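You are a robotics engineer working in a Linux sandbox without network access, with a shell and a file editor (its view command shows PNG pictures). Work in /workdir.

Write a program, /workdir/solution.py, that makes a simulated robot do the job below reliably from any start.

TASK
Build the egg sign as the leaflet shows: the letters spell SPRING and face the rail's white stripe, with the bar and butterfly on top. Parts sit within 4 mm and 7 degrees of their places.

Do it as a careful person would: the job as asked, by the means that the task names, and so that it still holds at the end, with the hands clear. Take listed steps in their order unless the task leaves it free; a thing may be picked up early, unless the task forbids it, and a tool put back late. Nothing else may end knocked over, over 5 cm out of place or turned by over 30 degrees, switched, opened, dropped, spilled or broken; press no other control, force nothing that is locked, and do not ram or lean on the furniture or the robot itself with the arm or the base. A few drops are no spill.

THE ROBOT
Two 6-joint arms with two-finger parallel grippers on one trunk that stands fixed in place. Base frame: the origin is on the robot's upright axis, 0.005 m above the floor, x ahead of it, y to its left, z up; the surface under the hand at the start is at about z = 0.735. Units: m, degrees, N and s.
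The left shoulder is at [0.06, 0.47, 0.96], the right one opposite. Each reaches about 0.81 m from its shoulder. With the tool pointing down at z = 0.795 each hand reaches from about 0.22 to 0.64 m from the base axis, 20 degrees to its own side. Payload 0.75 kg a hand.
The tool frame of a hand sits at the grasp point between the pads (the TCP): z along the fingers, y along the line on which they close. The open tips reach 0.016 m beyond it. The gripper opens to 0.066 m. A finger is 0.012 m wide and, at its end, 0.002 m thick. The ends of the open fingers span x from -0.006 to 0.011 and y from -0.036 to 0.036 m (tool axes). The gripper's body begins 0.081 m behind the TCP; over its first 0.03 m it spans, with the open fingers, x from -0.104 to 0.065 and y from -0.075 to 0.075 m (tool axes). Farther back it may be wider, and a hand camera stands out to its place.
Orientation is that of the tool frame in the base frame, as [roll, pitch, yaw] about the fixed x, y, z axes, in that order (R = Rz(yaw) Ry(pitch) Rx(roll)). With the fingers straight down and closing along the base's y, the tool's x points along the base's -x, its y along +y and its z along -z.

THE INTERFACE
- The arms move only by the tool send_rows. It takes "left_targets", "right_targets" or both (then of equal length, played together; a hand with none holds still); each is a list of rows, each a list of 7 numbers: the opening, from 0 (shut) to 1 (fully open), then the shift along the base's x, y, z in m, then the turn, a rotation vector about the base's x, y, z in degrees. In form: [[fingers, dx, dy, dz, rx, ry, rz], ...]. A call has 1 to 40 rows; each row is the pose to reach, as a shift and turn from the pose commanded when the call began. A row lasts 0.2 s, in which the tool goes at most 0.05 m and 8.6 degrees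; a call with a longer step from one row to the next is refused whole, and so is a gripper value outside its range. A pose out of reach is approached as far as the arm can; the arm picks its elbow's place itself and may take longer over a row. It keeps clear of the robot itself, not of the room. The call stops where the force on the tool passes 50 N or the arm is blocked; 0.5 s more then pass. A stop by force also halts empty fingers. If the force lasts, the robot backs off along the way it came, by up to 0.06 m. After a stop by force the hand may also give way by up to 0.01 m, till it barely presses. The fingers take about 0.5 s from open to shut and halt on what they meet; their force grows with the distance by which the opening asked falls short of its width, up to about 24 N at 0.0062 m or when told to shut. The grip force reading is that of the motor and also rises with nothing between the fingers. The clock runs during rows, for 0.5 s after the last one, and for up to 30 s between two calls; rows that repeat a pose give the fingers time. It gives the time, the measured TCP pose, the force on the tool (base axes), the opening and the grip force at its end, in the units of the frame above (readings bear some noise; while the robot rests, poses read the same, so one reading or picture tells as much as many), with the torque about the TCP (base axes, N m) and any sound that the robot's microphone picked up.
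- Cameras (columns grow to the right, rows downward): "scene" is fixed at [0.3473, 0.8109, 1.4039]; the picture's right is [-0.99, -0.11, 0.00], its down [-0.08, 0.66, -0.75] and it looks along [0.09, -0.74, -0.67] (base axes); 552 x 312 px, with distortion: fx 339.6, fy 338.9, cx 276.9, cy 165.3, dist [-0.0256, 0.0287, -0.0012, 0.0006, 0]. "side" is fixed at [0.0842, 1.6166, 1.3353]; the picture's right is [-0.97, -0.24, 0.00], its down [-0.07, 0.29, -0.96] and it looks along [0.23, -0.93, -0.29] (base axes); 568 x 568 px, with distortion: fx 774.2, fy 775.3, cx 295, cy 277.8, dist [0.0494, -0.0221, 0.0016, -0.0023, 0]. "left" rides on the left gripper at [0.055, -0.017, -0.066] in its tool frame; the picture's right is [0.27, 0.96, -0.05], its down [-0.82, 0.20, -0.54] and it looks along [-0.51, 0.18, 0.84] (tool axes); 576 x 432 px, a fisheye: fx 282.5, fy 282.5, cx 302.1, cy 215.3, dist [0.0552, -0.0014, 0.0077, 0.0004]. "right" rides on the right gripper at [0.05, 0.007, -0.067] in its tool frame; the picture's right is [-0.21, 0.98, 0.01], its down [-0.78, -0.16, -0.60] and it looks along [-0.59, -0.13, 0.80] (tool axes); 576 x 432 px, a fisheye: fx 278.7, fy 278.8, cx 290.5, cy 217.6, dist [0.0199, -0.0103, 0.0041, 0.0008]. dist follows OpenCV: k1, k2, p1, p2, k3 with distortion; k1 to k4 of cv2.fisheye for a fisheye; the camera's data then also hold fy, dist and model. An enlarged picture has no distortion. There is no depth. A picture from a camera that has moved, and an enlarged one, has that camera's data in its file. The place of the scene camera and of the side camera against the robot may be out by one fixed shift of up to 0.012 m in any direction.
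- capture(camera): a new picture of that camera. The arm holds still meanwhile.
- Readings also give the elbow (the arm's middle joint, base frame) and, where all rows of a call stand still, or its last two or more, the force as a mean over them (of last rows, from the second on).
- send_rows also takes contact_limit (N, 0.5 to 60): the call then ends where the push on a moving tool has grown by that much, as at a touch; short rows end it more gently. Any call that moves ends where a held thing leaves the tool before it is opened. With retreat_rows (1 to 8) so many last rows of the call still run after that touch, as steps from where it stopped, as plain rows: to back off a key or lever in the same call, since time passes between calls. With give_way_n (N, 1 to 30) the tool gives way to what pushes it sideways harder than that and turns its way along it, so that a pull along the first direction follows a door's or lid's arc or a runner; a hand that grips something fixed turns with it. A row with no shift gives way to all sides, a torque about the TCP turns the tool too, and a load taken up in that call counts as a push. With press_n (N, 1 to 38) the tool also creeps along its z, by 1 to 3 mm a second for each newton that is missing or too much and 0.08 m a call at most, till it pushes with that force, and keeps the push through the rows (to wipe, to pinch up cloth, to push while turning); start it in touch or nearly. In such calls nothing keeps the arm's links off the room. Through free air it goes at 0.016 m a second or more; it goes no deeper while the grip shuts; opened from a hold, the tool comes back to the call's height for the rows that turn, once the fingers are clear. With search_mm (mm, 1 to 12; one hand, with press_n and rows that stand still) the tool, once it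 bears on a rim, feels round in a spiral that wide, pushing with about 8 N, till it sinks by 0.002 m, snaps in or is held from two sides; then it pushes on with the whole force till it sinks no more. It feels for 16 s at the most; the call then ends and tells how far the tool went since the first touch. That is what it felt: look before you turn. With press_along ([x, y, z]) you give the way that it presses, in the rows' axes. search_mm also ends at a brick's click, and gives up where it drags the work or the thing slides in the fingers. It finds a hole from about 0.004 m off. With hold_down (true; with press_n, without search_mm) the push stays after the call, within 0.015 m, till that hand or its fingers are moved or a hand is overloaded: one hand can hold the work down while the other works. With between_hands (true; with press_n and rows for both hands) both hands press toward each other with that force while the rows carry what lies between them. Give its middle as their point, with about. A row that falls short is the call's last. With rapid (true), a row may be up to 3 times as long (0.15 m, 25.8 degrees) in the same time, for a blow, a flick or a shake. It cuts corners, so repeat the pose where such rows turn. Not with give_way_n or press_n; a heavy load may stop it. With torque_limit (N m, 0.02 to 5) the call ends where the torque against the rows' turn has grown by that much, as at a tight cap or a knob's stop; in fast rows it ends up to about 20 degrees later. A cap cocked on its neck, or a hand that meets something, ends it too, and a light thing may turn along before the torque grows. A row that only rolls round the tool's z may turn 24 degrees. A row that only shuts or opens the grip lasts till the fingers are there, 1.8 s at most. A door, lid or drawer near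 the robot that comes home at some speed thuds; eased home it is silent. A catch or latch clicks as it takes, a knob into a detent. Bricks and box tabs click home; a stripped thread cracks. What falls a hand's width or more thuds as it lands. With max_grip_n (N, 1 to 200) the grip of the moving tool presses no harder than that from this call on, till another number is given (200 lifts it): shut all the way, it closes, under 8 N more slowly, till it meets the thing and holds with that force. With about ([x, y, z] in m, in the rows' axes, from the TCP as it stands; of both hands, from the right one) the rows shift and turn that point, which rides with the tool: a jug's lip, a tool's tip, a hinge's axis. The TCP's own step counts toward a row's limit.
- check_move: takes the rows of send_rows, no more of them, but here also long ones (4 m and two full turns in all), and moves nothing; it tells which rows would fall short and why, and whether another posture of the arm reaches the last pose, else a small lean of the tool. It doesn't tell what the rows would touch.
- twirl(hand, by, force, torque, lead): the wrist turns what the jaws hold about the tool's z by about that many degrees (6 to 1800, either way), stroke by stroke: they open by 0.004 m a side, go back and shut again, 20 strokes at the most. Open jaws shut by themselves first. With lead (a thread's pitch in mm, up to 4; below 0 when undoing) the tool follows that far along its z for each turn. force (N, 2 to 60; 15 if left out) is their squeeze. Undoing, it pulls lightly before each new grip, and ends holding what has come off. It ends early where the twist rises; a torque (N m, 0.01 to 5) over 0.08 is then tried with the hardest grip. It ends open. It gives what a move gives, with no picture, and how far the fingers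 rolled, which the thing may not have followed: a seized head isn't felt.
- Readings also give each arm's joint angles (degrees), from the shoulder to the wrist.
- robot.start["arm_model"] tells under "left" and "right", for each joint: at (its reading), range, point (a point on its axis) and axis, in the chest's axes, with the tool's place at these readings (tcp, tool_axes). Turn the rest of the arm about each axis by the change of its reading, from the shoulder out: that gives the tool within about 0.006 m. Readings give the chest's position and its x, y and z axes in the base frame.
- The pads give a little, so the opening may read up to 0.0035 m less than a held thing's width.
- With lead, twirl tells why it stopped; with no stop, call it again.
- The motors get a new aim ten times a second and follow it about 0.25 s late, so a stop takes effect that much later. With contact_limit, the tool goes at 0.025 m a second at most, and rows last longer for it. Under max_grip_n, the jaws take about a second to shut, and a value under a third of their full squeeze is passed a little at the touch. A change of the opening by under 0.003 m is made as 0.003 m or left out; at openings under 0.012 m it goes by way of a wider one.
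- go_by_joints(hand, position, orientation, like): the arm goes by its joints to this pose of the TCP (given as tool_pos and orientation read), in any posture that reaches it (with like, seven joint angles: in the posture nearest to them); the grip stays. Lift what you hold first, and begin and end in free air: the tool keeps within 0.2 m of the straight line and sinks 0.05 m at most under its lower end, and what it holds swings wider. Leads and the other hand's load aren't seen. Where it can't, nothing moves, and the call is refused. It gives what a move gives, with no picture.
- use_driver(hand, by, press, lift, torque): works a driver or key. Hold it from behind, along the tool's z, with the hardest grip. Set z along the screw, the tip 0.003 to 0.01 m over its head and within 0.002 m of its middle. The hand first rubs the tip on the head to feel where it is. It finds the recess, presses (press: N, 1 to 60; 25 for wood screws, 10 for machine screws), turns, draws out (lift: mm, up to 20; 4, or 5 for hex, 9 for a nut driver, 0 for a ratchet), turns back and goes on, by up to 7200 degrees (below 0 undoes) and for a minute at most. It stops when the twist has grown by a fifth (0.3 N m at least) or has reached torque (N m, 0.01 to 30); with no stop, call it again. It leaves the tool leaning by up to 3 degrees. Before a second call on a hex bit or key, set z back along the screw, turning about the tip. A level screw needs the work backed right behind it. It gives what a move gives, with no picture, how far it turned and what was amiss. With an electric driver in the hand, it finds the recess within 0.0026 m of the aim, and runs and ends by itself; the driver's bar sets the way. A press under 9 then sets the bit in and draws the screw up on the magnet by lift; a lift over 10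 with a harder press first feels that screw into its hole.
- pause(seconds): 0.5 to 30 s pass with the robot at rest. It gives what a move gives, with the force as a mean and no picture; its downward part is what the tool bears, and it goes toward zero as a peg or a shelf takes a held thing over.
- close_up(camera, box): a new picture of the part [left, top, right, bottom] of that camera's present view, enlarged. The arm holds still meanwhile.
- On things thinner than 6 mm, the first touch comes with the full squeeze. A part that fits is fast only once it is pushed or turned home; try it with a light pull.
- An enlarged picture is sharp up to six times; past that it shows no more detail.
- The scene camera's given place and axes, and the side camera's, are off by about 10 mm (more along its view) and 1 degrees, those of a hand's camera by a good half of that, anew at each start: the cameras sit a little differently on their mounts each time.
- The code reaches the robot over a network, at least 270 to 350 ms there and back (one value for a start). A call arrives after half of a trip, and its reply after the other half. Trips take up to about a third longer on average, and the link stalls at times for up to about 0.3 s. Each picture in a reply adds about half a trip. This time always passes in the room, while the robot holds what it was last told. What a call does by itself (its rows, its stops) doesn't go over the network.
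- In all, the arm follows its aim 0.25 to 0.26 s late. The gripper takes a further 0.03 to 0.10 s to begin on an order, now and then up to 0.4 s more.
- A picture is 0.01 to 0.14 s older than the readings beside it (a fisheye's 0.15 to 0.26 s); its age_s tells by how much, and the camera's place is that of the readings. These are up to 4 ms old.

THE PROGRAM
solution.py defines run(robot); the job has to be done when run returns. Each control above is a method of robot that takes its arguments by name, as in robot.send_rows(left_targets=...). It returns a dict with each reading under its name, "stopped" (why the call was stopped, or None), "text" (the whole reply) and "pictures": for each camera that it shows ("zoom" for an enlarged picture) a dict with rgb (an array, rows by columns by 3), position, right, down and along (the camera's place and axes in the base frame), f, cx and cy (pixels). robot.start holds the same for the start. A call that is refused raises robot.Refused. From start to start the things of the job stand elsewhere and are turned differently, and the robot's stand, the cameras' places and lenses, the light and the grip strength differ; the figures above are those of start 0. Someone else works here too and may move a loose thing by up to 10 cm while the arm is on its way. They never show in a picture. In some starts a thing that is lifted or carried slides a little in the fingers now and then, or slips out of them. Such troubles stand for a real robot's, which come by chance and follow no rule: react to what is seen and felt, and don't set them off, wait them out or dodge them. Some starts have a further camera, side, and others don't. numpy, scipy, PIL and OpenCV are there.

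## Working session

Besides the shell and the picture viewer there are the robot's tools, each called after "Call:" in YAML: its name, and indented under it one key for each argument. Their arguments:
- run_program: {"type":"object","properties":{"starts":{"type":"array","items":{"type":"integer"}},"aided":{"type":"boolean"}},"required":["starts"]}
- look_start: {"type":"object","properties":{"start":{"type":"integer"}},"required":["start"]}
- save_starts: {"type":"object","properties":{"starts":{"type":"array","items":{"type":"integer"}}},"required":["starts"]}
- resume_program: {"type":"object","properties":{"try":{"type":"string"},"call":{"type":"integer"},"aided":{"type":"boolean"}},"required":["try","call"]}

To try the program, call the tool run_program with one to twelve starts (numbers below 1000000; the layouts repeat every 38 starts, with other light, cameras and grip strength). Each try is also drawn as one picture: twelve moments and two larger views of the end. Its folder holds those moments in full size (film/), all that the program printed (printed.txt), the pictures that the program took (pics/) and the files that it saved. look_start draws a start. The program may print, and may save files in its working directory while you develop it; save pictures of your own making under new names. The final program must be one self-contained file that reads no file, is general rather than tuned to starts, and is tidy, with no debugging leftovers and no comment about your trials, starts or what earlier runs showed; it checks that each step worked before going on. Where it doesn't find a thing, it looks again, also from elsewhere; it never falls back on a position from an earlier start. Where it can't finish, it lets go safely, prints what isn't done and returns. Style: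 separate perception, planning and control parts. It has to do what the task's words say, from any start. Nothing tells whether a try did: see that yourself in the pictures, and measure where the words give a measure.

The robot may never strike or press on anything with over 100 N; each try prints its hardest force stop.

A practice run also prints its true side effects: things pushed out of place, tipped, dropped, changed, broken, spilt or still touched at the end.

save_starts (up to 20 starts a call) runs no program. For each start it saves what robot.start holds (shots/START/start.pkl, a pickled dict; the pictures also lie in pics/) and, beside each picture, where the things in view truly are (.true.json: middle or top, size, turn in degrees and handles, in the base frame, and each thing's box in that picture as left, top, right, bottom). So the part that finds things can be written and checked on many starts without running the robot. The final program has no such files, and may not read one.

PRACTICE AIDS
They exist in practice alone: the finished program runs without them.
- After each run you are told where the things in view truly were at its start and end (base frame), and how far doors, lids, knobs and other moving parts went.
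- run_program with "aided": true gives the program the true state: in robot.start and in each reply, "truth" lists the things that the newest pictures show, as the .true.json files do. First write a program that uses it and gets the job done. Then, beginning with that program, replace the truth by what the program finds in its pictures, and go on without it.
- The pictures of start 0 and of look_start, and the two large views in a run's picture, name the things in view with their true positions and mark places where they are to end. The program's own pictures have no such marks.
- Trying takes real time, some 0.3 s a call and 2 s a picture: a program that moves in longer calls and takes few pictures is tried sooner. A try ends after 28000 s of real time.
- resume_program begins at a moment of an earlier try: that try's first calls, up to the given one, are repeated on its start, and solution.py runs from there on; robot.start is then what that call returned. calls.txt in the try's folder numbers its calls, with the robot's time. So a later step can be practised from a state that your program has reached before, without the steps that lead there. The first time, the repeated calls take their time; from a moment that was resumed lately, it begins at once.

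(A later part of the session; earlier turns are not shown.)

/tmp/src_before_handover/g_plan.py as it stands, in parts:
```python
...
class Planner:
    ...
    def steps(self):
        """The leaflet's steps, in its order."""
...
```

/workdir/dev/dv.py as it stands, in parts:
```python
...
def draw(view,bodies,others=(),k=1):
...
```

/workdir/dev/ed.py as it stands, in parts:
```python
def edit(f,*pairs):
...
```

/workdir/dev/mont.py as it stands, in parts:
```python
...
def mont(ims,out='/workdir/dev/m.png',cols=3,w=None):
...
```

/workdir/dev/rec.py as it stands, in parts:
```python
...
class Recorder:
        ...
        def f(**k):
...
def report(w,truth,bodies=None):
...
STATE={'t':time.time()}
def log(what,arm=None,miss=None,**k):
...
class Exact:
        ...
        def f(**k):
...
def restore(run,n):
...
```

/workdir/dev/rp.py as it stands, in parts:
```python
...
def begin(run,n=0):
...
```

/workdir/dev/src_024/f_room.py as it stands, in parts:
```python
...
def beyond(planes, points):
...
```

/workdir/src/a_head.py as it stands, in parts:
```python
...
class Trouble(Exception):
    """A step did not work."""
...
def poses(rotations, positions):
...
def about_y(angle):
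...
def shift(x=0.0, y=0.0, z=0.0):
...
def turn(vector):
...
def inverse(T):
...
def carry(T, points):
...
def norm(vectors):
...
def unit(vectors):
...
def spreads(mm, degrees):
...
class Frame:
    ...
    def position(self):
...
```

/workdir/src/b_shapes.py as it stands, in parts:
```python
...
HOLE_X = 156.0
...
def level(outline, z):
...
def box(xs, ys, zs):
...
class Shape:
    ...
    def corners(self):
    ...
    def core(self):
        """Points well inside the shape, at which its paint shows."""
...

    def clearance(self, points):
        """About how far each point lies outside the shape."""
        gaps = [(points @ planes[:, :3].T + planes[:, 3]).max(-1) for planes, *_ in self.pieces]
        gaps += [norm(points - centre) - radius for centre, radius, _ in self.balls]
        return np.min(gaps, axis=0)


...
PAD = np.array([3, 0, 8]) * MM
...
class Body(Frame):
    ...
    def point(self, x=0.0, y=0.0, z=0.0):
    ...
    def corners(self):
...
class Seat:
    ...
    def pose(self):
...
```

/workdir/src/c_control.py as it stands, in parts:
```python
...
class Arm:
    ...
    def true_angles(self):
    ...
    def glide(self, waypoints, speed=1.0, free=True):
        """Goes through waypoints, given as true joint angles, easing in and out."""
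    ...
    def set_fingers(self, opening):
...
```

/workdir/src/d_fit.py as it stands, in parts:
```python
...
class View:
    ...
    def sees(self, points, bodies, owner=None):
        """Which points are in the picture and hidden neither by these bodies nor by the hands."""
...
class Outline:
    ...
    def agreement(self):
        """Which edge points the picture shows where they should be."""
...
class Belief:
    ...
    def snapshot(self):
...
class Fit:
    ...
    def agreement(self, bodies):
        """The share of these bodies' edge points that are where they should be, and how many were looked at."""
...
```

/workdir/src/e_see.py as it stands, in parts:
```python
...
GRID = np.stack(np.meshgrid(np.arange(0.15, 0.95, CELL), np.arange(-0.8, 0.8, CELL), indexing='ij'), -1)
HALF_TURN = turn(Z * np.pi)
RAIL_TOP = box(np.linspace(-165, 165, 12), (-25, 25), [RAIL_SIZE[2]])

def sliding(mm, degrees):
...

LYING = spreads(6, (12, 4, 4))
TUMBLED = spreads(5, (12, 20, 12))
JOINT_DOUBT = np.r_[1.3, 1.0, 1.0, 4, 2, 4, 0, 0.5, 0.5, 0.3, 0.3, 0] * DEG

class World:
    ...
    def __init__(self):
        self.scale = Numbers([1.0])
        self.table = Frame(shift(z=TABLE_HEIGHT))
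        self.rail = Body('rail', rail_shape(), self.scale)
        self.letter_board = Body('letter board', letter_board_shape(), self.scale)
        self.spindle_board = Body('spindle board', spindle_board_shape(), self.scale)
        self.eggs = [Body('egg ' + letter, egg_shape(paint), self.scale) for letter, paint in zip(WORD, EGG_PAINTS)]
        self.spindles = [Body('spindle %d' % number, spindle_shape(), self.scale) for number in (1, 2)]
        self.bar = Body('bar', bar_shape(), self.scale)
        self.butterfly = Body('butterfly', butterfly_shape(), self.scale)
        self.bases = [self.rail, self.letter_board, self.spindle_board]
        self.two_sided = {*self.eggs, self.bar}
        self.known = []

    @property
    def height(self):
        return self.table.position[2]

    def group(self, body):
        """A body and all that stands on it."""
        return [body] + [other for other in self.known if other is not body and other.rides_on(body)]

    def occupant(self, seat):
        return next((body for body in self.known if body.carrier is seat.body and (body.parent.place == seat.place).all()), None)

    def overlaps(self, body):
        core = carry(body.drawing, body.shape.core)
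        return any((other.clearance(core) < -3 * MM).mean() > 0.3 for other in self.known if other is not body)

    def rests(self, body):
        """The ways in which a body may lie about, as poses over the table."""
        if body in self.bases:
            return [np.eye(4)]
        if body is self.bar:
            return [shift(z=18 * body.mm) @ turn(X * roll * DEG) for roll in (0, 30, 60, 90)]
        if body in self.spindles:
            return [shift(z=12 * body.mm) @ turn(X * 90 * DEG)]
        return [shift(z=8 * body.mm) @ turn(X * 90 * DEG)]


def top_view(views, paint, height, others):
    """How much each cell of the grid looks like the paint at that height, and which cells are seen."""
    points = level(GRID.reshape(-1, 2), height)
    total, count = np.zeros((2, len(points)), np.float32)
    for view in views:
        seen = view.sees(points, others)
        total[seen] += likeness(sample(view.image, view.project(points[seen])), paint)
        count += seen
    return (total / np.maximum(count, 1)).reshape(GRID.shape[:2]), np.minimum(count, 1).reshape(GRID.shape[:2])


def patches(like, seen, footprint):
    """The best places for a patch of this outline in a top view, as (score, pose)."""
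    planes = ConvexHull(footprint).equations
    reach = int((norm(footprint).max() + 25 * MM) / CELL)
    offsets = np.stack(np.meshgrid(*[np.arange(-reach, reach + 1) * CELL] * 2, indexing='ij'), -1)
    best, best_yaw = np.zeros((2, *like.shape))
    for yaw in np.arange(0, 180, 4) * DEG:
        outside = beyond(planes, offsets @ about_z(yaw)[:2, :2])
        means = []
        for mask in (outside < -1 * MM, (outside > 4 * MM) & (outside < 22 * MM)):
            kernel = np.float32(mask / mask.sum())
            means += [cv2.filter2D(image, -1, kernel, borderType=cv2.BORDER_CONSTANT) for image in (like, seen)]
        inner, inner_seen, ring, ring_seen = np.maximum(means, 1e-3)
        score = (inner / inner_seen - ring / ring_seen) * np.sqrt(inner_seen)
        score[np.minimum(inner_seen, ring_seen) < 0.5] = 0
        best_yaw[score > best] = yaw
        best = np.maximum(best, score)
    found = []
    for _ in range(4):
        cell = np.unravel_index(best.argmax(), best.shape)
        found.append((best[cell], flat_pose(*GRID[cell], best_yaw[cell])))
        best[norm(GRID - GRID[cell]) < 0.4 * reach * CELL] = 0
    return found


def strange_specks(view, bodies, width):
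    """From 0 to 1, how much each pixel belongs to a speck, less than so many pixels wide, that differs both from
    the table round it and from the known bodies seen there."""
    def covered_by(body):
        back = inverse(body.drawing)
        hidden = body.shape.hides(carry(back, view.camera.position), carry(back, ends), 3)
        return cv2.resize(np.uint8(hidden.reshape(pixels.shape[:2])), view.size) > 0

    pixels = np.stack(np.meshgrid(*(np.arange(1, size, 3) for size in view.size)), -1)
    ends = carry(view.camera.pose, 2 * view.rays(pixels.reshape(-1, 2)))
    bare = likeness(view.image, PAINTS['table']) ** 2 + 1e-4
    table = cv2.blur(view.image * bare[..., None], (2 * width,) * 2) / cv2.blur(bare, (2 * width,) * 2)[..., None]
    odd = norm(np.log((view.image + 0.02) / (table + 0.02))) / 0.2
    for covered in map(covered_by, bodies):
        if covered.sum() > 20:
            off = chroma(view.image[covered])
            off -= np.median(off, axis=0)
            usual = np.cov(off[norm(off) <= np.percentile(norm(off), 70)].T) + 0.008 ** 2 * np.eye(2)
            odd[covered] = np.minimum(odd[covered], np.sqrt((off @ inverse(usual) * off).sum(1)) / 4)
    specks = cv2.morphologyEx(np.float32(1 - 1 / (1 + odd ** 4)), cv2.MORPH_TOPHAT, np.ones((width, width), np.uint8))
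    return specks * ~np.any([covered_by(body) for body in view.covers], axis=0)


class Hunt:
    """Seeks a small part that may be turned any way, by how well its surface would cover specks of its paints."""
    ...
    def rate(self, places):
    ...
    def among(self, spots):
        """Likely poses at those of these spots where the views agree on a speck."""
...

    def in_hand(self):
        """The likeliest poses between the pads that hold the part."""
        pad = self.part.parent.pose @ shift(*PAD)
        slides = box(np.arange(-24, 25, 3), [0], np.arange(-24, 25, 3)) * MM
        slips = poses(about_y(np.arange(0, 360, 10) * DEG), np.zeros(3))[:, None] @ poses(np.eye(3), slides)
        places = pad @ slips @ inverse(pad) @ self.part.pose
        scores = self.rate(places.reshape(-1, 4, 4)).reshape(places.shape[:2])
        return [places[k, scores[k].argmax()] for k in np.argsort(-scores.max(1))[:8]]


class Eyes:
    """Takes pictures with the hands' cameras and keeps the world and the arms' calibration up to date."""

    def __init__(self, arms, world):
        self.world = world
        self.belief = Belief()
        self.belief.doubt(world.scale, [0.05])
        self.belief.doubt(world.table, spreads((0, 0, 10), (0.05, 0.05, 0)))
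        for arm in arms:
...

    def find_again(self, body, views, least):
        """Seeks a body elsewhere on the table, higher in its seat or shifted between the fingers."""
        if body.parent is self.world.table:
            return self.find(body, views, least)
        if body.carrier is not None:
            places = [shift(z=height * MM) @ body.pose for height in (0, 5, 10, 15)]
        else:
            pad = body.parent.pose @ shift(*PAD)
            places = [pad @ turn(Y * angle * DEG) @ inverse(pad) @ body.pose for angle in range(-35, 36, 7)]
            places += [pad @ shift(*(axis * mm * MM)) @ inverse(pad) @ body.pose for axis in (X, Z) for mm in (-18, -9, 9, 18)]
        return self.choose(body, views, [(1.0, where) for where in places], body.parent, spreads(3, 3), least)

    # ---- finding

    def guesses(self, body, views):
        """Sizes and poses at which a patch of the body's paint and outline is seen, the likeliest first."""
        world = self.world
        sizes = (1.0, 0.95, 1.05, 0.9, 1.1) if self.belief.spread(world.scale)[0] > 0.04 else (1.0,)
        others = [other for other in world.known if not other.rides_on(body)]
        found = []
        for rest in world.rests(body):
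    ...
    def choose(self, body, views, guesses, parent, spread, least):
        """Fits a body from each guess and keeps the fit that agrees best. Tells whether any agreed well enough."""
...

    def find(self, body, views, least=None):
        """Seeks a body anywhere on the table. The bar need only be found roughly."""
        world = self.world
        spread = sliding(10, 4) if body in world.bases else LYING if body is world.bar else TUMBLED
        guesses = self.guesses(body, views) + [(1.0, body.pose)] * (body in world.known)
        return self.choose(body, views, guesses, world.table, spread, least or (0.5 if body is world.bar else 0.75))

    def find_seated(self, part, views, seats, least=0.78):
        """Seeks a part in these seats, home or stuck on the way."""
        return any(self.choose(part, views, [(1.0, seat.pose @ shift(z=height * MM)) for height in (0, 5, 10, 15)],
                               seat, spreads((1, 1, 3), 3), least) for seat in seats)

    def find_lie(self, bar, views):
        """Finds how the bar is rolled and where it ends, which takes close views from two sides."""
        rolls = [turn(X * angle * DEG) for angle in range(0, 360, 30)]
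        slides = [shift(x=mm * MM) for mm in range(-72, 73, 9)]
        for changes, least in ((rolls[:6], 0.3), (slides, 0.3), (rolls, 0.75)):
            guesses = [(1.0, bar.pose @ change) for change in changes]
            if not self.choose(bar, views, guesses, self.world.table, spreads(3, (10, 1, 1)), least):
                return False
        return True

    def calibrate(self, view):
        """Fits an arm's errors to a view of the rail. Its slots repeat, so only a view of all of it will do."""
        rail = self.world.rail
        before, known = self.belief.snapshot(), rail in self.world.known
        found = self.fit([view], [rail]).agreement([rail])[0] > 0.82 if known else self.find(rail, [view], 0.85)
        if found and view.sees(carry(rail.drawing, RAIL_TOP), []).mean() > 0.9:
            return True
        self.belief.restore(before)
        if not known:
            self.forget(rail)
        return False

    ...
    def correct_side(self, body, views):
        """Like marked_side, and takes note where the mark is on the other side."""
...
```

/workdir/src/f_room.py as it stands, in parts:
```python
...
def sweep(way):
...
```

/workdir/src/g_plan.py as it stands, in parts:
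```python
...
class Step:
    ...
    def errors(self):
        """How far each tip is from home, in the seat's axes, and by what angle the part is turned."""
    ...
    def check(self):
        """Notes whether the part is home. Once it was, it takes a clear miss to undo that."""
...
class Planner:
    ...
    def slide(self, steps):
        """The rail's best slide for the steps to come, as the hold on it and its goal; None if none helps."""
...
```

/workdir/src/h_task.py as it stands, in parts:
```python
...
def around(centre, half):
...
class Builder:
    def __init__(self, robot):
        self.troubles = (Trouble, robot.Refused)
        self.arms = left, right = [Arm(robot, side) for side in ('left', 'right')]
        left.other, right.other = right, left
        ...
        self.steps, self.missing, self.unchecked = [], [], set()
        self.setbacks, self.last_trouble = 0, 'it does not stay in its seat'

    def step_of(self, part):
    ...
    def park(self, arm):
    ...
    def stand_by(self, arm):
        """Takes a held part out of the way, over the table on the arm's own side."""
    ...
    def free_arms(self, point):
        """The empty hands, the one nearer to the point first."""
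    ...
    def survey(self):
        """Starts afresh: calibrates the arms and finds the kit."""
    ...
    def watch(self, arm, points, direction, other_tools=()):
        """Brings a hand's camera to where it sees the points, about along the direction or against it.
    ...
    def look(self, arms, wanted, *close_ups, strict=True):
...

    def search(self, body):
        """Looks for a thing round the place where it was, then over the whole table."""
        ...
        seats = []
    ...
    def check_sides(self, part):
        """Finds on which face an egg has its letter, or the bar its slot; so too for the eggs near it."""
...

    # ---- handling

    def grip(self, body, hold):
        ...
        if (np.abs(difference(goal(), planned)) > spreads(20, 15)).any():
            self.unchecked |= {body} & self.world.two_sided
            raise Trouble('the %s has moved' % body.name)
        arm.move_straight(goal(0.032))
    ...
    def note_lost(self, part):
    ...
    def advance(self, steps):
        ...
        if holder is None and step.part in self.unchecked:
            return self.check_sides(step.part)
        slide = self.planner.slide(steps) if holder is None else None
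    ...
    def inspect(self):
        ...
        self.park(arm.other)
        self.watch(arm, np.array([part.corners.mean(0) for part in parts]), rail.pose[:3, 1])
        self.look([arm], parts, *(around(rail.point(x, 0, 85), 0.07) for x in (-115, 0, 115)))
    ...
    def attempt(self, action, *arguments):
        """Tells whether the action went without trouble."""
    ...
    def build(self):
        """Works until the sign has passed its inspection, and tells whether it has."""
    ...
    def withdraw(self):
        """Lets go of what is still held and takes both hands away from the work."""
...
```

```bash
cd /workdir/dev; export OMP_NUM_THREADS=1; python - <<'E'
from ed import edit
edit('b_shapes.py',('''    def clearance(self, points):
        return self.shape.clearance(carry(inverse(self.drawing), points)) * self.mm
''','''    @property
    def middle(self):
        return self.point(*self.shape.core.mean(0))

    def clearance(self, points):
        return self.shape.clearance(carry(inverse(self.drawing), points)) * self.mm

    def hides(self, eye, points, margin):
        back = inverse(self.drawing)
        return self.shape.hides(carry(back, eye), carry(back, points), margin)
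'''))
edit('d_fit.py',('''            back = inverse(body.drawing)
            margin = -0.1 if body is owner else 0.8
            seen[seen] = ~body.shape.hides(carry(back, self.camera.position), carry(back, points[seen]), margin)
''','''            seen[seen] = ~body.hides(self.camera.position, points[seen], -0.1 if body is owner else 0.8)
'''))
edit('f_room.py',('''            back = inverse(body.drawing)
            local = carry(back, points)
            hidden |= body.shape.hides(carry(back, eye), local, 1.0) & (body.shape.clearance(local) > 1.5)
''','''            hidden |= body.hides(eye, points, 1.0) & (body.clearance(points) > 1.5 * MM)
'''))
edit('e_see.py',
('''LYING = spreads(6, (12, 4, 4))
TUMBLED = spreads(5, (12, 20, 12))
''',''),
('''        self.two_sided = {*self.eggs, self.bar}
''','''        self.small_parts = [*self.eggs, *self.spindles, self.butterfly]
        self.two_sided = {*self.eggs, self.bar}
'''),
(('''
    def rests(self, body):''','''

def top_view('''),''),
('''        back = inverse(body.drawing)
        hidden = body.shape.hides(carry(back, view.camera.position), carry(back, ends), 3)
        return cv2.resize(np.uint8(hidden.reshape(pixels.shape[:2])), view.size) > 0
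''','''        hidden = body.hides(view.camera.position, ends, 3).reshape(pixels.shape[:2])
        return cv2.resize(np.uint8(hidden), view.size) > 0
'''),
(('    def find_again(self','    # ---- finding'),'''    def find_again(self, body, views, least):
        """Seeks a body higher in its seat, shifted between the fingers or elsewhere on the table."""
        world = self.world
        if body.carrier is not None:
            return self.find_seated(body, views, [body.parent], least)
        if body.parent is not world.table:
            guesses = [(1.0, where) for where in Hunt(body, views, world.known).in_hand()]
            return self.choose(body, views, guesses, body.parent, spreads(3, 4), least)
        if body in world.small_parts:
            return self.hunt(body, views, body.middle + NEARBY, least)
        return self.find(body, views, least)

'''),
('''        found = []
        for rest in world.rests(body):
''','''        rolled = [shift(z=18 * body.mm) @ turn(X * roll * DEG) for roll in (0, 30, 60, 90)]
        found = []
        for rest in rolled if body is world.bar else [np.eye(4)]:
'''),
(('    def find(self, body, views, least=None):','    def calibrate(self, view):'),'''    def find(self, body, views, least=None):
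        """Seeks the rail, a board or the bar anywhere on the table. The bar need only be found roughly."""
        world = self.world
        spread, enough = (spreads(6, (12, 4, 4)), 0.5) if body is world.bar else (sliding(10, 4), 0.75)
        guesses = self.guesses(body, views) + [(1.0, body.pose)] * (body in world.known)
        return self.choose(body, views, guesses, world.table, spread, least or enough)

    def hunt(self, part, views, spots, least):
        """Seeks a small part that lies any way at one of these spots."""
        guesses = [(1.0, where) for where in Hunt(part, views, self.world.known).among(spots)]
        return self.choose(part, views, guesses, self.world.table, spreads(3, 8), least)

    def find_seated(self, part, views, seats, least=0.78):
        """Seeks a part in these seats, home or stuck on the way."""
        return any(self.choose(part, views, [(1.0, seat.pose @ shift(z=height * MM)) for height in (0, 5, 10, 15)],
                               seat, spreads((1, 1, 3), 3), least) for seat in seats)

    def find_lie(self, part, views):
        """Finds just how a part lies, which takes close views from two sides: the bar may be rolled, or end elsewhere."""
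        if part in self.world.small_parts:
            return self.hunt(part, views, part.middle + NEARBY, 0.75)
        rolls = [turn(X * angle * DEG) for angle in range(0, 360, 30)]
        slides = [shift(x=mm * MM) for mm in range(-72, 73, 9)]
        for changes, least in ((rolls[:6], 0.3), (slides, 0.3), (rolls, 0.75)):
            guesses = [(1.0, part.pose @ change) for change in changes]
            if not self.choose(part, views, guesses, self.world.table, spreads(3, (10, 1, 1)), least):
                return False
        return True

'''),
("RAIL_TOP = box(","NEARBY = box(*[np.arange(-48, 49, 4) * MM] * 3)\nRAIL_TOP = box("),
('''            return self.find_seated(body, views, [body.parent], least)
        if body.parent is not world.table:
            guesses = [(1.0, where) for where in Hunt(body, views, world.known).in_hand()]
            return self.choose(body, views, guesses, body.parent, spreads(3, 4), least)
        if body in world.small_parts:
            return self.hunt(body, views, body.middle + NEARBY, least)
        return self.find(body, views, least)
''','''            places = [shift(z=height * MM) @ body.pose for height in (0, 5, 10, 15)]
        elif body.parent is not world.table:
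            places = Hunt(body, views, world.known).in_hand() if body in world.small_parts else slipped(body, *BAR_SLIPS)
        elif body in world.small_parts:
            places = Hunt(body, views, world.known).among(body.middle + NEARBY)
        else:
            return self.find(body, views, least)
        return self.choose(body, views, [(1.0, where) for where in places], body.parent, spreads(3, 4), least)
'''),
(('    def in_hand(self):','class Eyes:'),'''    def in_hand(self):
        """The likeliest poses between the pads that hold the part."""
        places = slipped(self.part, np.arange(0, 360, 10), np.arange(-24, 25, 3), np.arange(-24, 25, 3))
        places, scores = places.reshape(36, -1, 4, 4), self.rate(places).reshape(36, -1)
        return [places[k, scores[k].argmax()] for k in np.argsort(-scores.max(1))[:8]]


'''),
('def strange_specks(','''def slipped(part, degrees, xs, zs):
    """The poses of a held part after it has swung between the pads by these angles and slid by these millimetres."""
    pad = part.parent.pose @ shift(*PAD)
    slips = poses(about_y(np.array(degrees) * DEG), np.zeros(3))[:, None] @ poses(np.eye(3), box(xs, [0], zs) * MM)
    return pad @ slips.reshape(-1, 4, 4) @ inverse(pad) @ part.pose


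def strange_specks('''),
('''            places = Hunt(body, views, world.known).in_hand() if body in world.small_parts else slipped(body, *BAR_SLIPS)
        elif body in world.small_parts:
            places = Hunt(body, views, world.known).among(body.middle + NEARBY)
''','''            places = slipped(body, range(-30, 31, 5), (0, -14, 14), [0])
'''),
('''        elif body.parent is not world.table:
''','''        elif body in world.small_parts:
            hunt = Hunt(body, views, world.known)
            places = hunt.among(body.middle + NEARBY) if body.parent is world.table else hunt.in_hand()
        elif body.parent is not world.table:
'''))
edit('h_task.py',
(('    def search(self, body):','    # ---- handling'),'''    def recognise(self, body, views):
        """Seeks a lost thing in these views: in its seats, then on the table, but not where it has just proved not to be."""
        world = self.world
        seats = [] if body in world.bases else [seat for seat in self.step_of(body).seats if world.occupant(seat) is None]
        if self.eyes.find_seated(body, views, seats):
            return True
        if body not in world.small_parts:
            return self.eyes.find(body, views)
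        cells = GRID[beyond(self.room.desk, GRID) < 0.05]
        for place in self.false_leads:
            cells = cells[norm(cells - place[:2]) > 0.07]
        spots = np.vstack([level(cells, world.height + z * MM) for z in range(4, 60, 6)])
        return self.eyes.hunt(body, views, spots, 0.55)

    def search(self, body):
        """Looks for a thing round the place where it was, then over the whole table."""
        centre = np.r_[body.position[:2], self.world.height + 0.03]
        if body not in self.world.bases:
            self.note_lost(body)
        arms = self.free_arms(centre)
        if arms[0].other.held is not None:
            self.stand_by(arms[0].other)
        else:
            self.park(arms[0].other)
        outward = unit((centre - arms[0].kinematics.shoulder) * (1, 1, 0))
        region = centre + box((-0.1, 0, 0.1), (-0.1, 0, 0.1), [0])
        moves = [functools.partial(self.watch, arms[0], region, outward + side * np.cross(Z, outward) - 2 * Z)
                 for side in (-1, 1)]
        moves += [functools.partial(self.travel, arm, self.lookout(arm, *lookout))
                  for lookouts in (LOOKOUTS, MORE_LOOKOUTS) for arm in arms for lookout in lookouts]
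        views = []
        for move in moves:
            move()
            views = views[-2:] + self.look(move.args[:1], [])
            if len(views) > 1 and self.recognise(body, views):
                self.missing = [other for other in self.missing if other is not body]
                self.unchecked.add(body)
                return
        raise Trouble('the %s cannot be found' % body.name)

    def examine(self, part):
        """Takes a close look at a part: at how it lies, and on which face an egg has its letter or the bar its slot.
        The eggs that stand near it are read too."""
        world = self.world
        arm = self.free_arms(part.position)[0]
        parts, views = [part], []
        if part.carrier is None:
            bar = part is world.bar
            length = part.pose[:3, 0 if bar else 2]
            points = carry(part.drawing, box(np.linspace(-190, 190, 5), [0], [0])) if bar else around(part.middle, 0.03)
            for side in (-1, 1):
                self.watch(arm, points, side * unit(np.cross(Z, length)) - (1 if bar else 2) * Z)
                spots = [part.point(x) for x in (-HOLE_X, 0, HOLE_X)] if bar else [part.middle]
                views += self.look([arm], [], *(around(spot, 0.04 if bar else 0.05) for spot in spots))
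            if not self.eyes.find_lie(part, views):
                self.missing.append(part)
                self.false_leads.append(part.middle)
                raise Trouble('the %s is not where it seemed' % part.name)
        elif part in world.eggs:
            parts += [egg for egg in world.eggs if egg in self.unchecked - {part} and egg.carrier is part.carrier]
            faces = [carry(egg.drawing, box((-12, 12), [0], (10, 38))) for egg in parts + [part] * 6]
            self.watch(arm, np.vstack(faces), part.pose[:3, 1])
            views += self.look([arm], [part], np.vstack([egg.corners for egg in parts]))
        self.unchecked -= {body for body in parts if not views or body not in world.two_sided
                           or self.eyes.correct_side(body, views)}

'''),
("            return self.check_sides(step.part)","            return self.examine(step.part)"),
("            self.unchecked |= {body} & self.world.two_sided\n            raise Trouble('the %s has moved'","            self.unchecked.add(body)\n            raise Trouble('the %s has moved'"),
("        self.setbacks, self.last_trouble =","        self.false_leads = collections.deque(maxlen=2)\n        self.setbacks, self.last_trouble ="),
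("np.array([part.corners.mean(0) for part in parts])","np.array([part.middle for part in parts])"))
E
cat > main3.py <<'E'
# dev: does a few steps only, and lets each part fall (or slip) once on its way, unknown to the program
import sys; sys.path.insert(0,'/workdir/dev')
from rec import *
RESUME=None
def run(robot):
    r=Recorder(robot); STATE['r']=r; STATE['most']=14
    seed=int(r.start['left_tool_pos'][0]*1e4); rng=np.random.default_rng(seed)
    b=restore(*RESUME)[0] if RESUME else Builder(r); glide=Arm.glide; fallen=set()
    def faulty(arm,way,speed=1.,free=True):
        if arm.held is not None and speed==1. and arm.held.name not in fallen and not RESUME:
            fallen.add(arm.held.name)
            way=np.r_[[arm.true_angles()],way]; L=np.r_[0,np.cumsum(sweep(way)+1e-6)]; u=rng.random()*L[-1]
            glide(arm,[*way[1:][L[1:]<u],np.array([np.interp(u,L,c) for c in way.T])])
            log('== DROP '+arm.held.name,at=arm.held.position.round(3))
            arm.set_fingers(arm.opening+.008); arm.set_fingers(arm.opening+.02); raise Trouble('dropped')
        return glide(arm,way,speed,free)
    Arm.glide=faulty
    try:
        if not RESUME:
            b.survey(); s=b.planner.slide(b.steps); s and b.attempt(b.slide_rail,*s)
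            b.some=[b.steps[k] for k in (*sorted(rng.choice(6,2,replace=False)),6+seed%2)]
        Builder.steps_left=lambda s:[t for t in s.some if not t.check()]; Builder.inspect=lambda s:None
        print(b.build()); b.withdraw()
    except KeyboardInterrupt: print('too many troubles')
    except Exception: traceback.print_exc(-2)
    print([s.part.name for s in b.steps if s.done],STATE.get('troubles',0),'troubles',round(time.time()-STATE['t']))
E
cat > t29.py <<'E'
from rp import *
run,n=sys.argv[1],int(sys.argv[2])
print(sorted(os.listdir('/workdir/runs/%s/ck'%run))[:12])
E
python t29.py 026_start168 0; python build.py /tmp/s.py; cp main3.py ../solution.py
```

```text
['037.pkl', '040.pkl', '053.pkl', '061.pkl', '068.pkl', '075.pkl', '104.pkl', '142.pkl', '181.pkl', '220.pkl', '275.pkl']
2806 lines; 31 long
```

Call:
run_program:
  starts: [176,188,189,190,191,192]
  aided: true

```text
start 176: the program ran to its end; ended at 363 s after 142 calls; force stops 0; side effects: none; picture: runs/029_start176/film.png
truly, at the start (base frame, m): slotted sign rail middle [0.542, 0.033, 0.756], turned 24.0 degrees; top bar middle [0.555, 0.285, 0.766], turned 174.0 degrees; wooden butterfly middle [0.632, 0.221, 0.792], turned 97.0 degrees; beaded spindle middle [0.445, 0.197, 0.817], turned -105.0 degrees; beaded spindle middle [0.534, 0.208, 0.817], turned -107.0 degrees; letter egg middle [0.521, -0.431, 0.788], turned -115.0 degrees; letter egg middle [0.444, -0.314, 0.788], turned -116.0 degrees; letter egg middle [0.413, -0.381, 0.788], turned -115.0 degrees; letter egg middle [0.475, -0.248, 0.788], turned 65.0 degrees; letter egg middle [0.583, -0.298, 0.788], turned 65.0 degrees; letter egg middle [0.552, -0.364, 0.788], turned 65.0 degrees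; spray bottle middle [0.572, 0.471, 0.878], turned 46.0 degrees; letter board middle [0.507, -0.343, 0.755], turned -115.0 degrees
truly, at the end (base frame, m): slotted sign rail middle [0.426, -0.027, 0.756], turned 72.0 degrees; top bar middle [0.555, 0.285, 0.766], turned 174.0 degrees; wooden butterfly middle [0.632, 0.221, 0.792], turned 97.0 degrees; beaded spindle middle [0.445, 0.197, 0.817], turned -105.0 degrees; beaded spindle middle [0.534, 0.208, 0.817], turned -107.0 degrees; letter egg middle [0.521, -0.431, 0.788], turned -115.0 degrees; letter egg middle [0.524, -0.189, 0.748], turned 143.0 degrees; letter egg middle [0.413, -0.381, 0.788], turned -115.0 degrees; letter egg middle [0.474, -0.248, 0.788], turned 65.0 degrees; letter egg middle [0.582, -0.298, 0.788], turned 65.0 degrees; letter egg middle [0.551, -0.365, 0.788], turned 65.0 degrees; spray bottle middle [0.572, 0.471, 0.878], turned 46.0 degrees; spindle board middle [0.549, 0.245, 0.758], turned -83.0 degrees
too many troubles
[] 15 troubles 299

start 188: the program ran to its end; ended at 2268 s after 619 calls; force stops 0; side effects: sg g on the floor; picture: runs/029_start188/film.png
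truly, at the start (base frame, m): slotted sign rail middle [0.448, 0.138, 0.753], turned -179.0 degrees; top bar middle [0.411, 0.408, 0.751], turned -174.0 degrees; wooden butterfly middle [0.509, 0.304, 0.787], turned -76.0 degrees; beaded spindle middle [0.336, 0.268, 0.81], turned -163.0 degrees; beaded spindle middle [0.418, 0.285, 0.81], turned 101.0 degrees; letter egg middle [0.379, -0.257, 0.783], turned 79.0 degrees; letter egg middle [0.393, -0.189, 0.783], turned -101.0 degrees; letter egg middle [0.406, -0.121, 0.783], turned 79.0 degrees; letter egg middle [0.489, -0.279, 0.783], turned 79.0 degrees; letter egg middle [0.503, -0.211, 0.783], turned -101.0 degrees; letter egg middle [0.516, -0.143, 0.783], turned 79.0 degrees; letter board middle [0.457, -0.202, 0.752], turned -101.0 degrees; spindle board middle [0.43, 0.32, 0.755], turned -78.0 degrees; egg sign leaflet middle [0.765, 0.063, 0.873], turned -85.0 degrees
truly, at the end (base frame, m): slotted sign rail middle [0.431, 0.018, 0.753], turned -179.0 degrees; top bar middle [0.411, 0.408, 0.751], turned -174.0 degrees; wooden butterfly middle [0.509, 0.304, 0.787], turned -76.0 degrees; beaded spindle middle [0.336, 0.268, 0.81], turned -163.0 degrees; beaded spindle middle [0.418, 0.285, 0.81], turned 101.0 degrees; letter egg middle [0.378, -0.258, 0.783], turned 79.0 degrees; letter egg middle [0.391, -0.19, 0.783], turned -101.0 degrees; letter egg middle [0.405, -0.123, 0.783], turned 79.0 degrees; letter egg middle [0.487, -0.28, 0.783], turned 79.0 degrees; letter egg middle [0.365, 0.017, 0.784], turned -179.0 degrees; letter egg middle [0.096, -0.589, 0.005], turned -148.0 degrees; spindle board middle [0.43, 0.32, 0.755], turned -78.0 degrees; egg sign leaflet middle [0.765, 0.063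, 0.873], turned -85.0 degrees; letter board middle [0.455, -0.203, 0.752], turned -101.0 degrees
too many troubles
['egg N'] 15 troubles 2266

start 189: the program ran to its end; ended at 2517 s after 631 calls; force stops 0; side effects: sg s on the floor; picture: runs/029_start189/film.png
truly, at the start (base frame, m): slotted sign rail middle [0.431, -0.037, 0.748], turned -88.0 degrees; top bar middle [0.714, 0.225, 0.75], turned 79.0 degrees; wooden butterfly middle [0.653, 0.236, 0.785], turned 84.0 degrees; beaded spindle middle [0.461, 0.257, 0.811], turned 47.0 degrees; beaded spindle middle [0.552, 0.247, 0.811], turned 85.0 degrees; letter egg middle [0.501, -0.346, 0.781], turned 92.0 degrees; letter egg middle [0.379, -0.349, 0.781], turned 92.0 degrees; letter egg middle [0.503, -0.421, 0.781], turned -91.0 degrees; letter egg middle [0.381, -0.424, 0.781], turned 92.0 degrees; letter egg middle [0.377, -0.274, 0.781], turned -88.0 degrees; letter egg middle [0.499, -0.27, 0.781], turned 92.0 degrees; letter board middle [0.45, -0.347, 0.747], turned -88.0 degrees; spindle board middle [0.576, 0.28, 0.75], turned -96.0 degrees; spray bottle middle [0.735, -0.354, 0.869], turned 111.0 degrees
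truly, at the end (base frame, m): slotted sign rail middle [0.398, -0.025, 0.748], turned -88.0 degrees; top bar middle [0.714, 0.225, 0.75], turned 79.0 degrees; wooden butterfly middle [0.653, 0.236, 0.785], turned 84.0 degrees; beaded spindle middle [0.461, 0.257, 0.811], turned 47.0 degrees; beaded spindle middle [0.552, 0.247, 0.811], turned 85.0 degrees; letter egg middle [0.433, 0.114, -0.001], turned -95.0 degrees; letter egg middle [0.379, -0.349, 0.781], turned 91.0 degrees; letter egg middle [0.503, -0.422, 0.781], turned -91.0 degrees; letter egg middle [0.381, -0.425, 0.781], turned 91.0 degrees; letter egg middle [0.377, -0.274, 0.781], turned -89.0 degrees; letter egg middle [0.499, -0.271, 0.781], turned 91.0 degrees
too many troubles
[] 15 troubles 2530

start 190: the program ran to its end; ended at 1380 s after 464 calls; force stops 0; side effects: none; picture: runs/029_start190/film.png
truly, at the start (base frame, m): slotted sign rail middle [0.473, 0.08, 0.749], turned -149.0 degrees; top bar middle [0.44, 0.433, 0.759], turned 170.0 degrees; wooden butterfly middle [0.534, 0.336, 0.788], turned -99.0 degrees; beaded spindle middle [0.334, 0.367, 0.815], turned -84.0 degrees; beaded spindle middle [0.429, 0.352, 0.815], turned 118.0 degrees; letter egg middle [0.447, -0.198, 0.783], turned -91.0 degrees; letter egg middle [0.319, -0.195, 0.783], turned -96.0 degrees; letter egg middle [0.316, -0.352, 0.783], turned -91.0 degrees; letter egg middle [0.445, -0.277, 0.783], turned -91.0 degrees; letter egg middle [0.317, -0.274, 0.783], turned 89.0 degrees; letter egg middle [0.443, -0.356, 0.783], turned 89.0 degrees; letter board middle [0.392, -0.276, 0.748], turned -91.0 degrees; spray bottle middle [0.668, -0.303, 0.87], turned -35.0 degrees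; spindle board middle [0.456, 0.386, 0.751], turned -99.0 degrees
truly, at the end (base frame, m): slotted sign rail middle [0.377, 0.045, 0.749], turned -108.0 degrees; top bar middle [0.44, 0.433, 0.759], turned 170.0 degrees; wooden butterfly middle [0.534, 0.336, 0.788], turned -99.0 degrees; beaded spindle middle [0.334, 0.367, 0.815], turned -84.0 degrees; beaded spindle middle [0.429, 0.352, 0.815], turned 118.0 degrees; letter egg middle [0.447, -0.198, 0.783], turned -90.0 degrees; letter egg middle [0.319, -0.195, 0.783], turned -96.0 degrees; letter egg middle [0.316, -0.352, 0.783], turned -91.0 degrees; letter egg middle [0.369, 0.021, 0.785], turned -108.0 degrees; letter egg middle [0.317, -0.274, 0.783], turned 89.0 degrees; letter egg middle [0.352, -0.191, 0.78], turned 133.0 degrees; letter board middle [0.392, -0.276, 0.748], turned -91.0 degrees
too many troubles
['egg I'] 15 troubles 1361

start 191: the program ran to its end; ended at 569 s after 242 calls; force stops 0; side effects: sg g was dropped, not set down; picture: runs/029_start191/film.png
truly, at the start (base frame, m): slotted sign rail middle [0.486, -0.044, 0.753], turned 152.0 degrees; top bar middle [0.452, 0.276, 0.763], turned -6.0 degrees; wooden butterfly middle [0.526, 0.192, 0.79], turned 84.0 degrees; beaded spindle middle [0.331, 0.213, 0.817], turned -117.0 degrees; beaded spindle middle [0.423, 0.203, 0.817], turned -132.0 degrees; letter egg middle [0.356, -0.258, 0.786], turned -88.0 degrees; letter egg middle [0.359, -0.334, 0.786], turned -88.0 degrees; letter egg middle [0.362, -0.41, 0.786], turned -88.0 degrees; letter egg middle [0.48, -0.253, 0.786], turned -88.0 degrees; letter egg middle [0.485, -0.406, 0.786], turned -88.0 degrees; letter egg middle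 [0.483, -0.329, 0.786], turned -88.0 degrees; spindle board middle [0.447, 0.237, 0.755], turned -96.0 degrees; letter board middle [0.431, -0.331, 0.752], turned -88.0 degrees
truly, at the end (base frame, m): slotted sign rail middle [0.461, -0.03, 0.753], turned 154.0 degrees; top bar middle [0.452, 0.276, 0.763], turned -6.0 degrees; wooden butterfly middle [0.526, 0.192, 0.79], turned 84.0 degrees; beaded spindle middle [0.331, 0.213, 0.817], turned -117.0 degrees; beaded spindle middle [0.423, 0.203, 0.817], turned -132.0 degrees; letter egg middle [0.356, -0.257, 0.786], turned -88.0 degrees; letter egg middle [0.359, -0.334, 0.786], turned -88.0 degrees; letter egg middle [0.362, -0.41, 0.786], turned -88.0 degrees; letter egg middle [0.439, -0.019, 0.787], turned 154.0 degrees; letter egg middle [0.485, -0.405, 0.786], turned -88.0 degrees; letter egg middle [0.49, -0.143, 0.761], turned -112.0 degrees; letter board middle [0.431, -0.331, 0.752], turned -88.0 degrees
too many troubles
['egg I'] 15 troubles 539

start 192: the program ran to its end; ended at 76 s after 37 calls; force stops 0; side effects: none; picture: runs/029_start192/film.png
truly, at the start (base frame, m): slotted sign rail middle [0.52, -0.008, 0.751], turned -105.0 degrees; top bar middle [0.414, 0.37, 0.757], turned 15.0 degrees; wooden butterfly middle [0.522, 0.254, 0.788], turned 85.0 degrees; beaded spindle middle [0.329, 0.271, 0.814], turned -125.0 degrees; beaded spindle middle [0.421, 0.263, 0.814], turned -58.0 degrees; letter egg middle [0.378, -0.424, 0.784], turned -79.0 degrees; letter egg middle [0.363, -0.35, 0.784], turned 101.0 degrees; letter egg middle [0.498, -0.401, 0.784], turned 101.0 degrees; letter egg middle [0.469, -0.253, 0.784], turned -79.0 degrees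; letter egg middle [0.483, -0.327, 0.784], turned 104.0 degrees; letter egg middle [0.349, -0.277, 0.784], turned 97.0 degrees; spindle board middle [0.444, 0.296, 0.754], turned -95.0 degrees; letter board middle [0.433, -0.337, 0.751], turned -79.0 degrees
truly, at the end (base frame, m): slotted sign rail middle [0.52, -0.008, 0.751], turned -105.0 degrees; top bar middle [0.414, 0.37, 0.757], turned 15.0 degrees; wooden butterfly middle [0.522, 0.254, 0.788], turned 85.0 degrees; beaded spindle middle [0.329, 0.271, 0.814], turned -125.0 degrees; beaded spindle middle [0.421, 0.263, 0.814], turned -58.0 degrees; letter egg middle [0.378, -0.424, 0.784], turned -79.0 degrees; letter egg middle [0.363, -0.35, 0.784], turned 101.0 degrees; letter egg middle [0.498, -0.401, 0.784], turned 101.0 degrees; letter egg middle [0.469, -0.253, 0.784], turned -79.0 degrees; letter egg middle [0.483, -0.327, 0.784], turned 104.0 degrees; letter egg middle [0.349, -0.277, 0.784], turned 97.0 degrees; letter board middle [0.433, -0.337, 0.751], turned -79.0 degrees
Traceback (most recent call last):
  File "/workdir/src/h_task.py", line 137, in survey
    self.calibrate(arm)
    ~~~~~~~~~~~~~~^^^^^
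  File "/workdir/src/h_task.py", line 107, in calibrate
    raise Trouble('the views of the %s camera do not agree' % arm.side)
dv.Trouble: the views of the right camera do not agree
[] 0 troubles 57
```

```bash
cd /workdir; cat runs/029_start192/log.txt | cut -c1-150; for s in 176 190 191; do echo "-- $s"; grep "==\|TROUBLE\|chose\|DONE" runs/029_start$s/log.txt | sed -n '/DROP/,$p' | cut -c1-110 | uniq -f1 | head -34; done; echo; grep "DROP" runs/029_start18*/log.txt
```

```text
#3 out 0.3,-0.3,28.0/0.0,0.0,0.0 room=24.52
#7 chose body=rail share=1 found=True
#9 chose body=rail share=1 found=True
#11 calibrate good=1 errors=[-0.  -0.2 -0.2 -4.8 -1.3 -3.1]
#13 calibrate good=2 errors=[-0.  -0.2 -0.3 -4.8 -1.4 -3.4]
#15 calibrate good=3 errors=[ 0.1 -0.3 -0.5 -5.5 -0.7 -3.3]
#17 scores rai=100/59
#19 scores rai=100/52
#21 scores rai=95/64
#24 scores rai=100/28
#27 calibrate good=0 errors=[-0. -0. -0. -0. -0. -0.]
#29 calibrate good=0 errors=[-0. -0. -0. -0. -0. -0.]
#31 calibrate good=0 errors=[-0. -0. -0. -0. -0. -0.]
#33 calibrate good=0 errors=[-0. -0. -0. -0. -0. -0.]
#35 calibrate good=0 errors=[-0. -0. -0. -0. -0. -0.]
#37 calibrate good=0 errors=[-0. -0. -0. -0. -0. -0.]
-- 176
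#82 == DROP egg P at=[ 0.432 -0.144  0.866]
#84 TROUBLE dropped
#91 chose body=egg P share=0.78 found=False
#91 chose body=egg P share=0.55 found=False
#93 chose body=egg P share=0.78 found=False
#93 chose body=egg P share=0.9397 found=True
#99 chose body=egg P share=0.7817 found=True
#99 TROUBLE no hand can get at the egg P or its seat
-- 190
#77 == DROP egg I at=[ 0.461 -0.094  0.963]
#79 TROUBLE dropped
#85 chose body=egg I share=0.78 found=False
#85 chose body=egg I share=0.9149 found=True
#91 chose body=egg I share=0.9848 found=True
#91 == slide -40.0,20.0,0.0/0.0,-0.0,30.0 side=left
#109 == drag egg I side=left pull=[ 0.013  0.027 -0.   ]
#121 chose body=egg I share=0.78 found=False
#121 chose body=egg I share=0.8387 found=True
#127 chose body=egg I share=0.75 found=False
#127 TROUBLE the egg I is not where it seemed
#131 chose body=egg I share=0.78 found=False
#131 chose body=egg I share=0.7292 found=True
#137 chose body=egg I share=0.8479 found=True
#137 == take egg I side=right cost=6.288 grasp=29
#148 == hand over egg I cost=4.014
#167 == put egg I cost=0 home=True
#197 DONE rai -5,2,-1/1 | egg -4,2,-1/0 398s
#197 == take egg G side=right cost=0 grasp=0
#210 == put egg G cost=0 home=True
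#213 == DROP egg G at=[ 0.423 -0.22   0.857]
#215 TROUBLE dropped
#221 chose body=egg G share=0.78 found=False
#221 chose body=egg G share=0.55 found=False
#223 chose body=egg G share=0.78 found=False
#223 chose body=egg G share=0.7171 found=True
#229 chose body=egg G share=0.75 found=False
#229 TROUBLE the egg G is not where it seemed
#233 chose body=egg G share=0.78 found=False
#233 chose body=egg G share=0.55 found=False
#235 chose body=egg G share=0.78 found=False
#235 chose body=egg G share=0.55 found=False
#237 chose body=egg G share=0.78 found=False
#237 chose body=egg G share=0.623 found=True
-- 191
#56 == DROP egg I at=[ 0.482 -0.129  0.836]
#58 TROUBLE dropped
#64 chose body=egg I share=0.78 found=False
#64 chose body=egg I share=0.7102 found=True
#70 chose body=egg I share=0.75 found=False
#70 TROUBLE the egg I is not where it seemed
#74 chose body=egg I share=0.78 found=False
#74 chose body=egg I share=0.6266 found=True
#80 chose body=egg I share=0.8891 found=True
#80 == drag egg I side=right pull=[-0.03  -0.004 -0.   ]
#91 chose body=egg I share=0.78 found=False
#91 chose body=egg I share=0.8795 found=True
#94 chose body=rail share=0.85 found=False
#97 chose body=egg I share=1 found=True
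#97 == take egg I side=right cost=6.274 grasp=27
#110 == hand over egg I cost=4.2
#120 chose body=rail share=0.85 found=False
#129 == put egg I cost=0 home=True
#136 chose body=rail share=0.9907 found=True
#136 TROUBLE the egg I or its seat has moved
#137 == put egg I cost=0 home=True
#167 DONE rai -2,1,-1/-0 | egg -3,1,0/-0 369s
#167 == slide -40.0,-80.0,0.0/0.0,0.0,0.0 side=left
#186 == take egg G side=right cost=0.01238 grasp=6
#197 == put egg G cost=0.01452 home=True
#200 == DROP egg G at=[ 0.477 -0.211  0.831]
#202 TROUBLE dropped
#208 chose body=egg G share=0.78 found=False
#208 chose body=egg G share=0.6603 found=True
#214 chose body=egg G share=0.8545 found=True
#214 TROUBLE no hand can get at the egg G or its seat

runs/029_start188/log.txt:#76 == DROP egg N at=[ 0.454 -0.106  0.838]
runs/029_start188/log.txt:#177 == DROP egg G at=[0.35  0.008 0.887]
runs/029_start189/log.txt:#78 == DROP egg S at=[0.403 0.103 0.893]
```

```bash
cd /workdir/dev; export OMP_NUM_THREADS=1; grep "true:" ../runs/029_start191/log.txt; cat > t30.py <<'E'
from rp import *
b,r=begin(sys.argv[1]); IM=[]
cal=Eyes.calibrate
def c(s,view):
    rail=s.world.rail
    if rail in s.world.known and r.n>int(sys.argv[2]):
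        before=s.belief.snapshot(); IM.append(draw(view,[rail])); f=s.fit([view],[rail]); print(r.n,f.agreement([rail]),view.sees(carry(rail.drawing,RAIL_TOP),[]).mean(),(b.arms[1].errors.state[:6]/DEG).round(1),s.world.scale.state,report(s.world,r.truth,[rail]),r.truth['slotted sign rail'][0]['size']); IM.append(draw(view,[rail])); s.belief.restore(before)
    return cal(s,view)
Eyes.calibrate=c
try: b.survey()
except Exception as e: print(repr(e))
mont(IM[:8],cols=4,w=480)
E
python t30.py 029_start192 25
```

```text
#84   (true: slotted sign rail moved [ 9. 85.  0.])
#180   (true: slotted sign rail moved [-31. -69.   0.])
27 (np.float64(0.7388318889195389), 74) 1.0 [0.2 0.1 0.1 2.  0.4 0.4] [1.022] rai -4,-23,2/-2 [0.346, 0.076, 0.026]
29 (np.float64(0.6900004454372395), 95) 1.0 [0.2 0.3 0.1 2.  0.4 1.8] [1.023] rai -6,-25,2/-2 [0.346, 0.076, 0.026]
31 (np.float64(0.7142074084178763), 95) 1.0 [0.3 0.3 0.1 2.  0.4 1.9] [1.024] rai -6,-26,2/-2 [0.346, 0.076, 0.026]
33 (np.float64(0.7202626795380399), 95) 1.0 [0.2 0.3 0.1 2.  0.4 1.9] [1.024] rai -6,-25,2/-2 [0.346, 0.076, 0.026]
35 (np.float64(0.6892788605367165), 95) 1.0 [0.2 0.3 0.1 2.1 0.3 1.8] [1.023] rai -6,-25,2/-2 [0.346, 0.076, 0.026]
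37 (np.float64(0.6883536862922258), 95) 1.0 [0.2 0.3 0.1 2.  0.4 1.8] [1.023] rai -6,-25,2/-2 [0.346, 0.076, 0.026]
Trouble('the views of the right camera do not agree')
```

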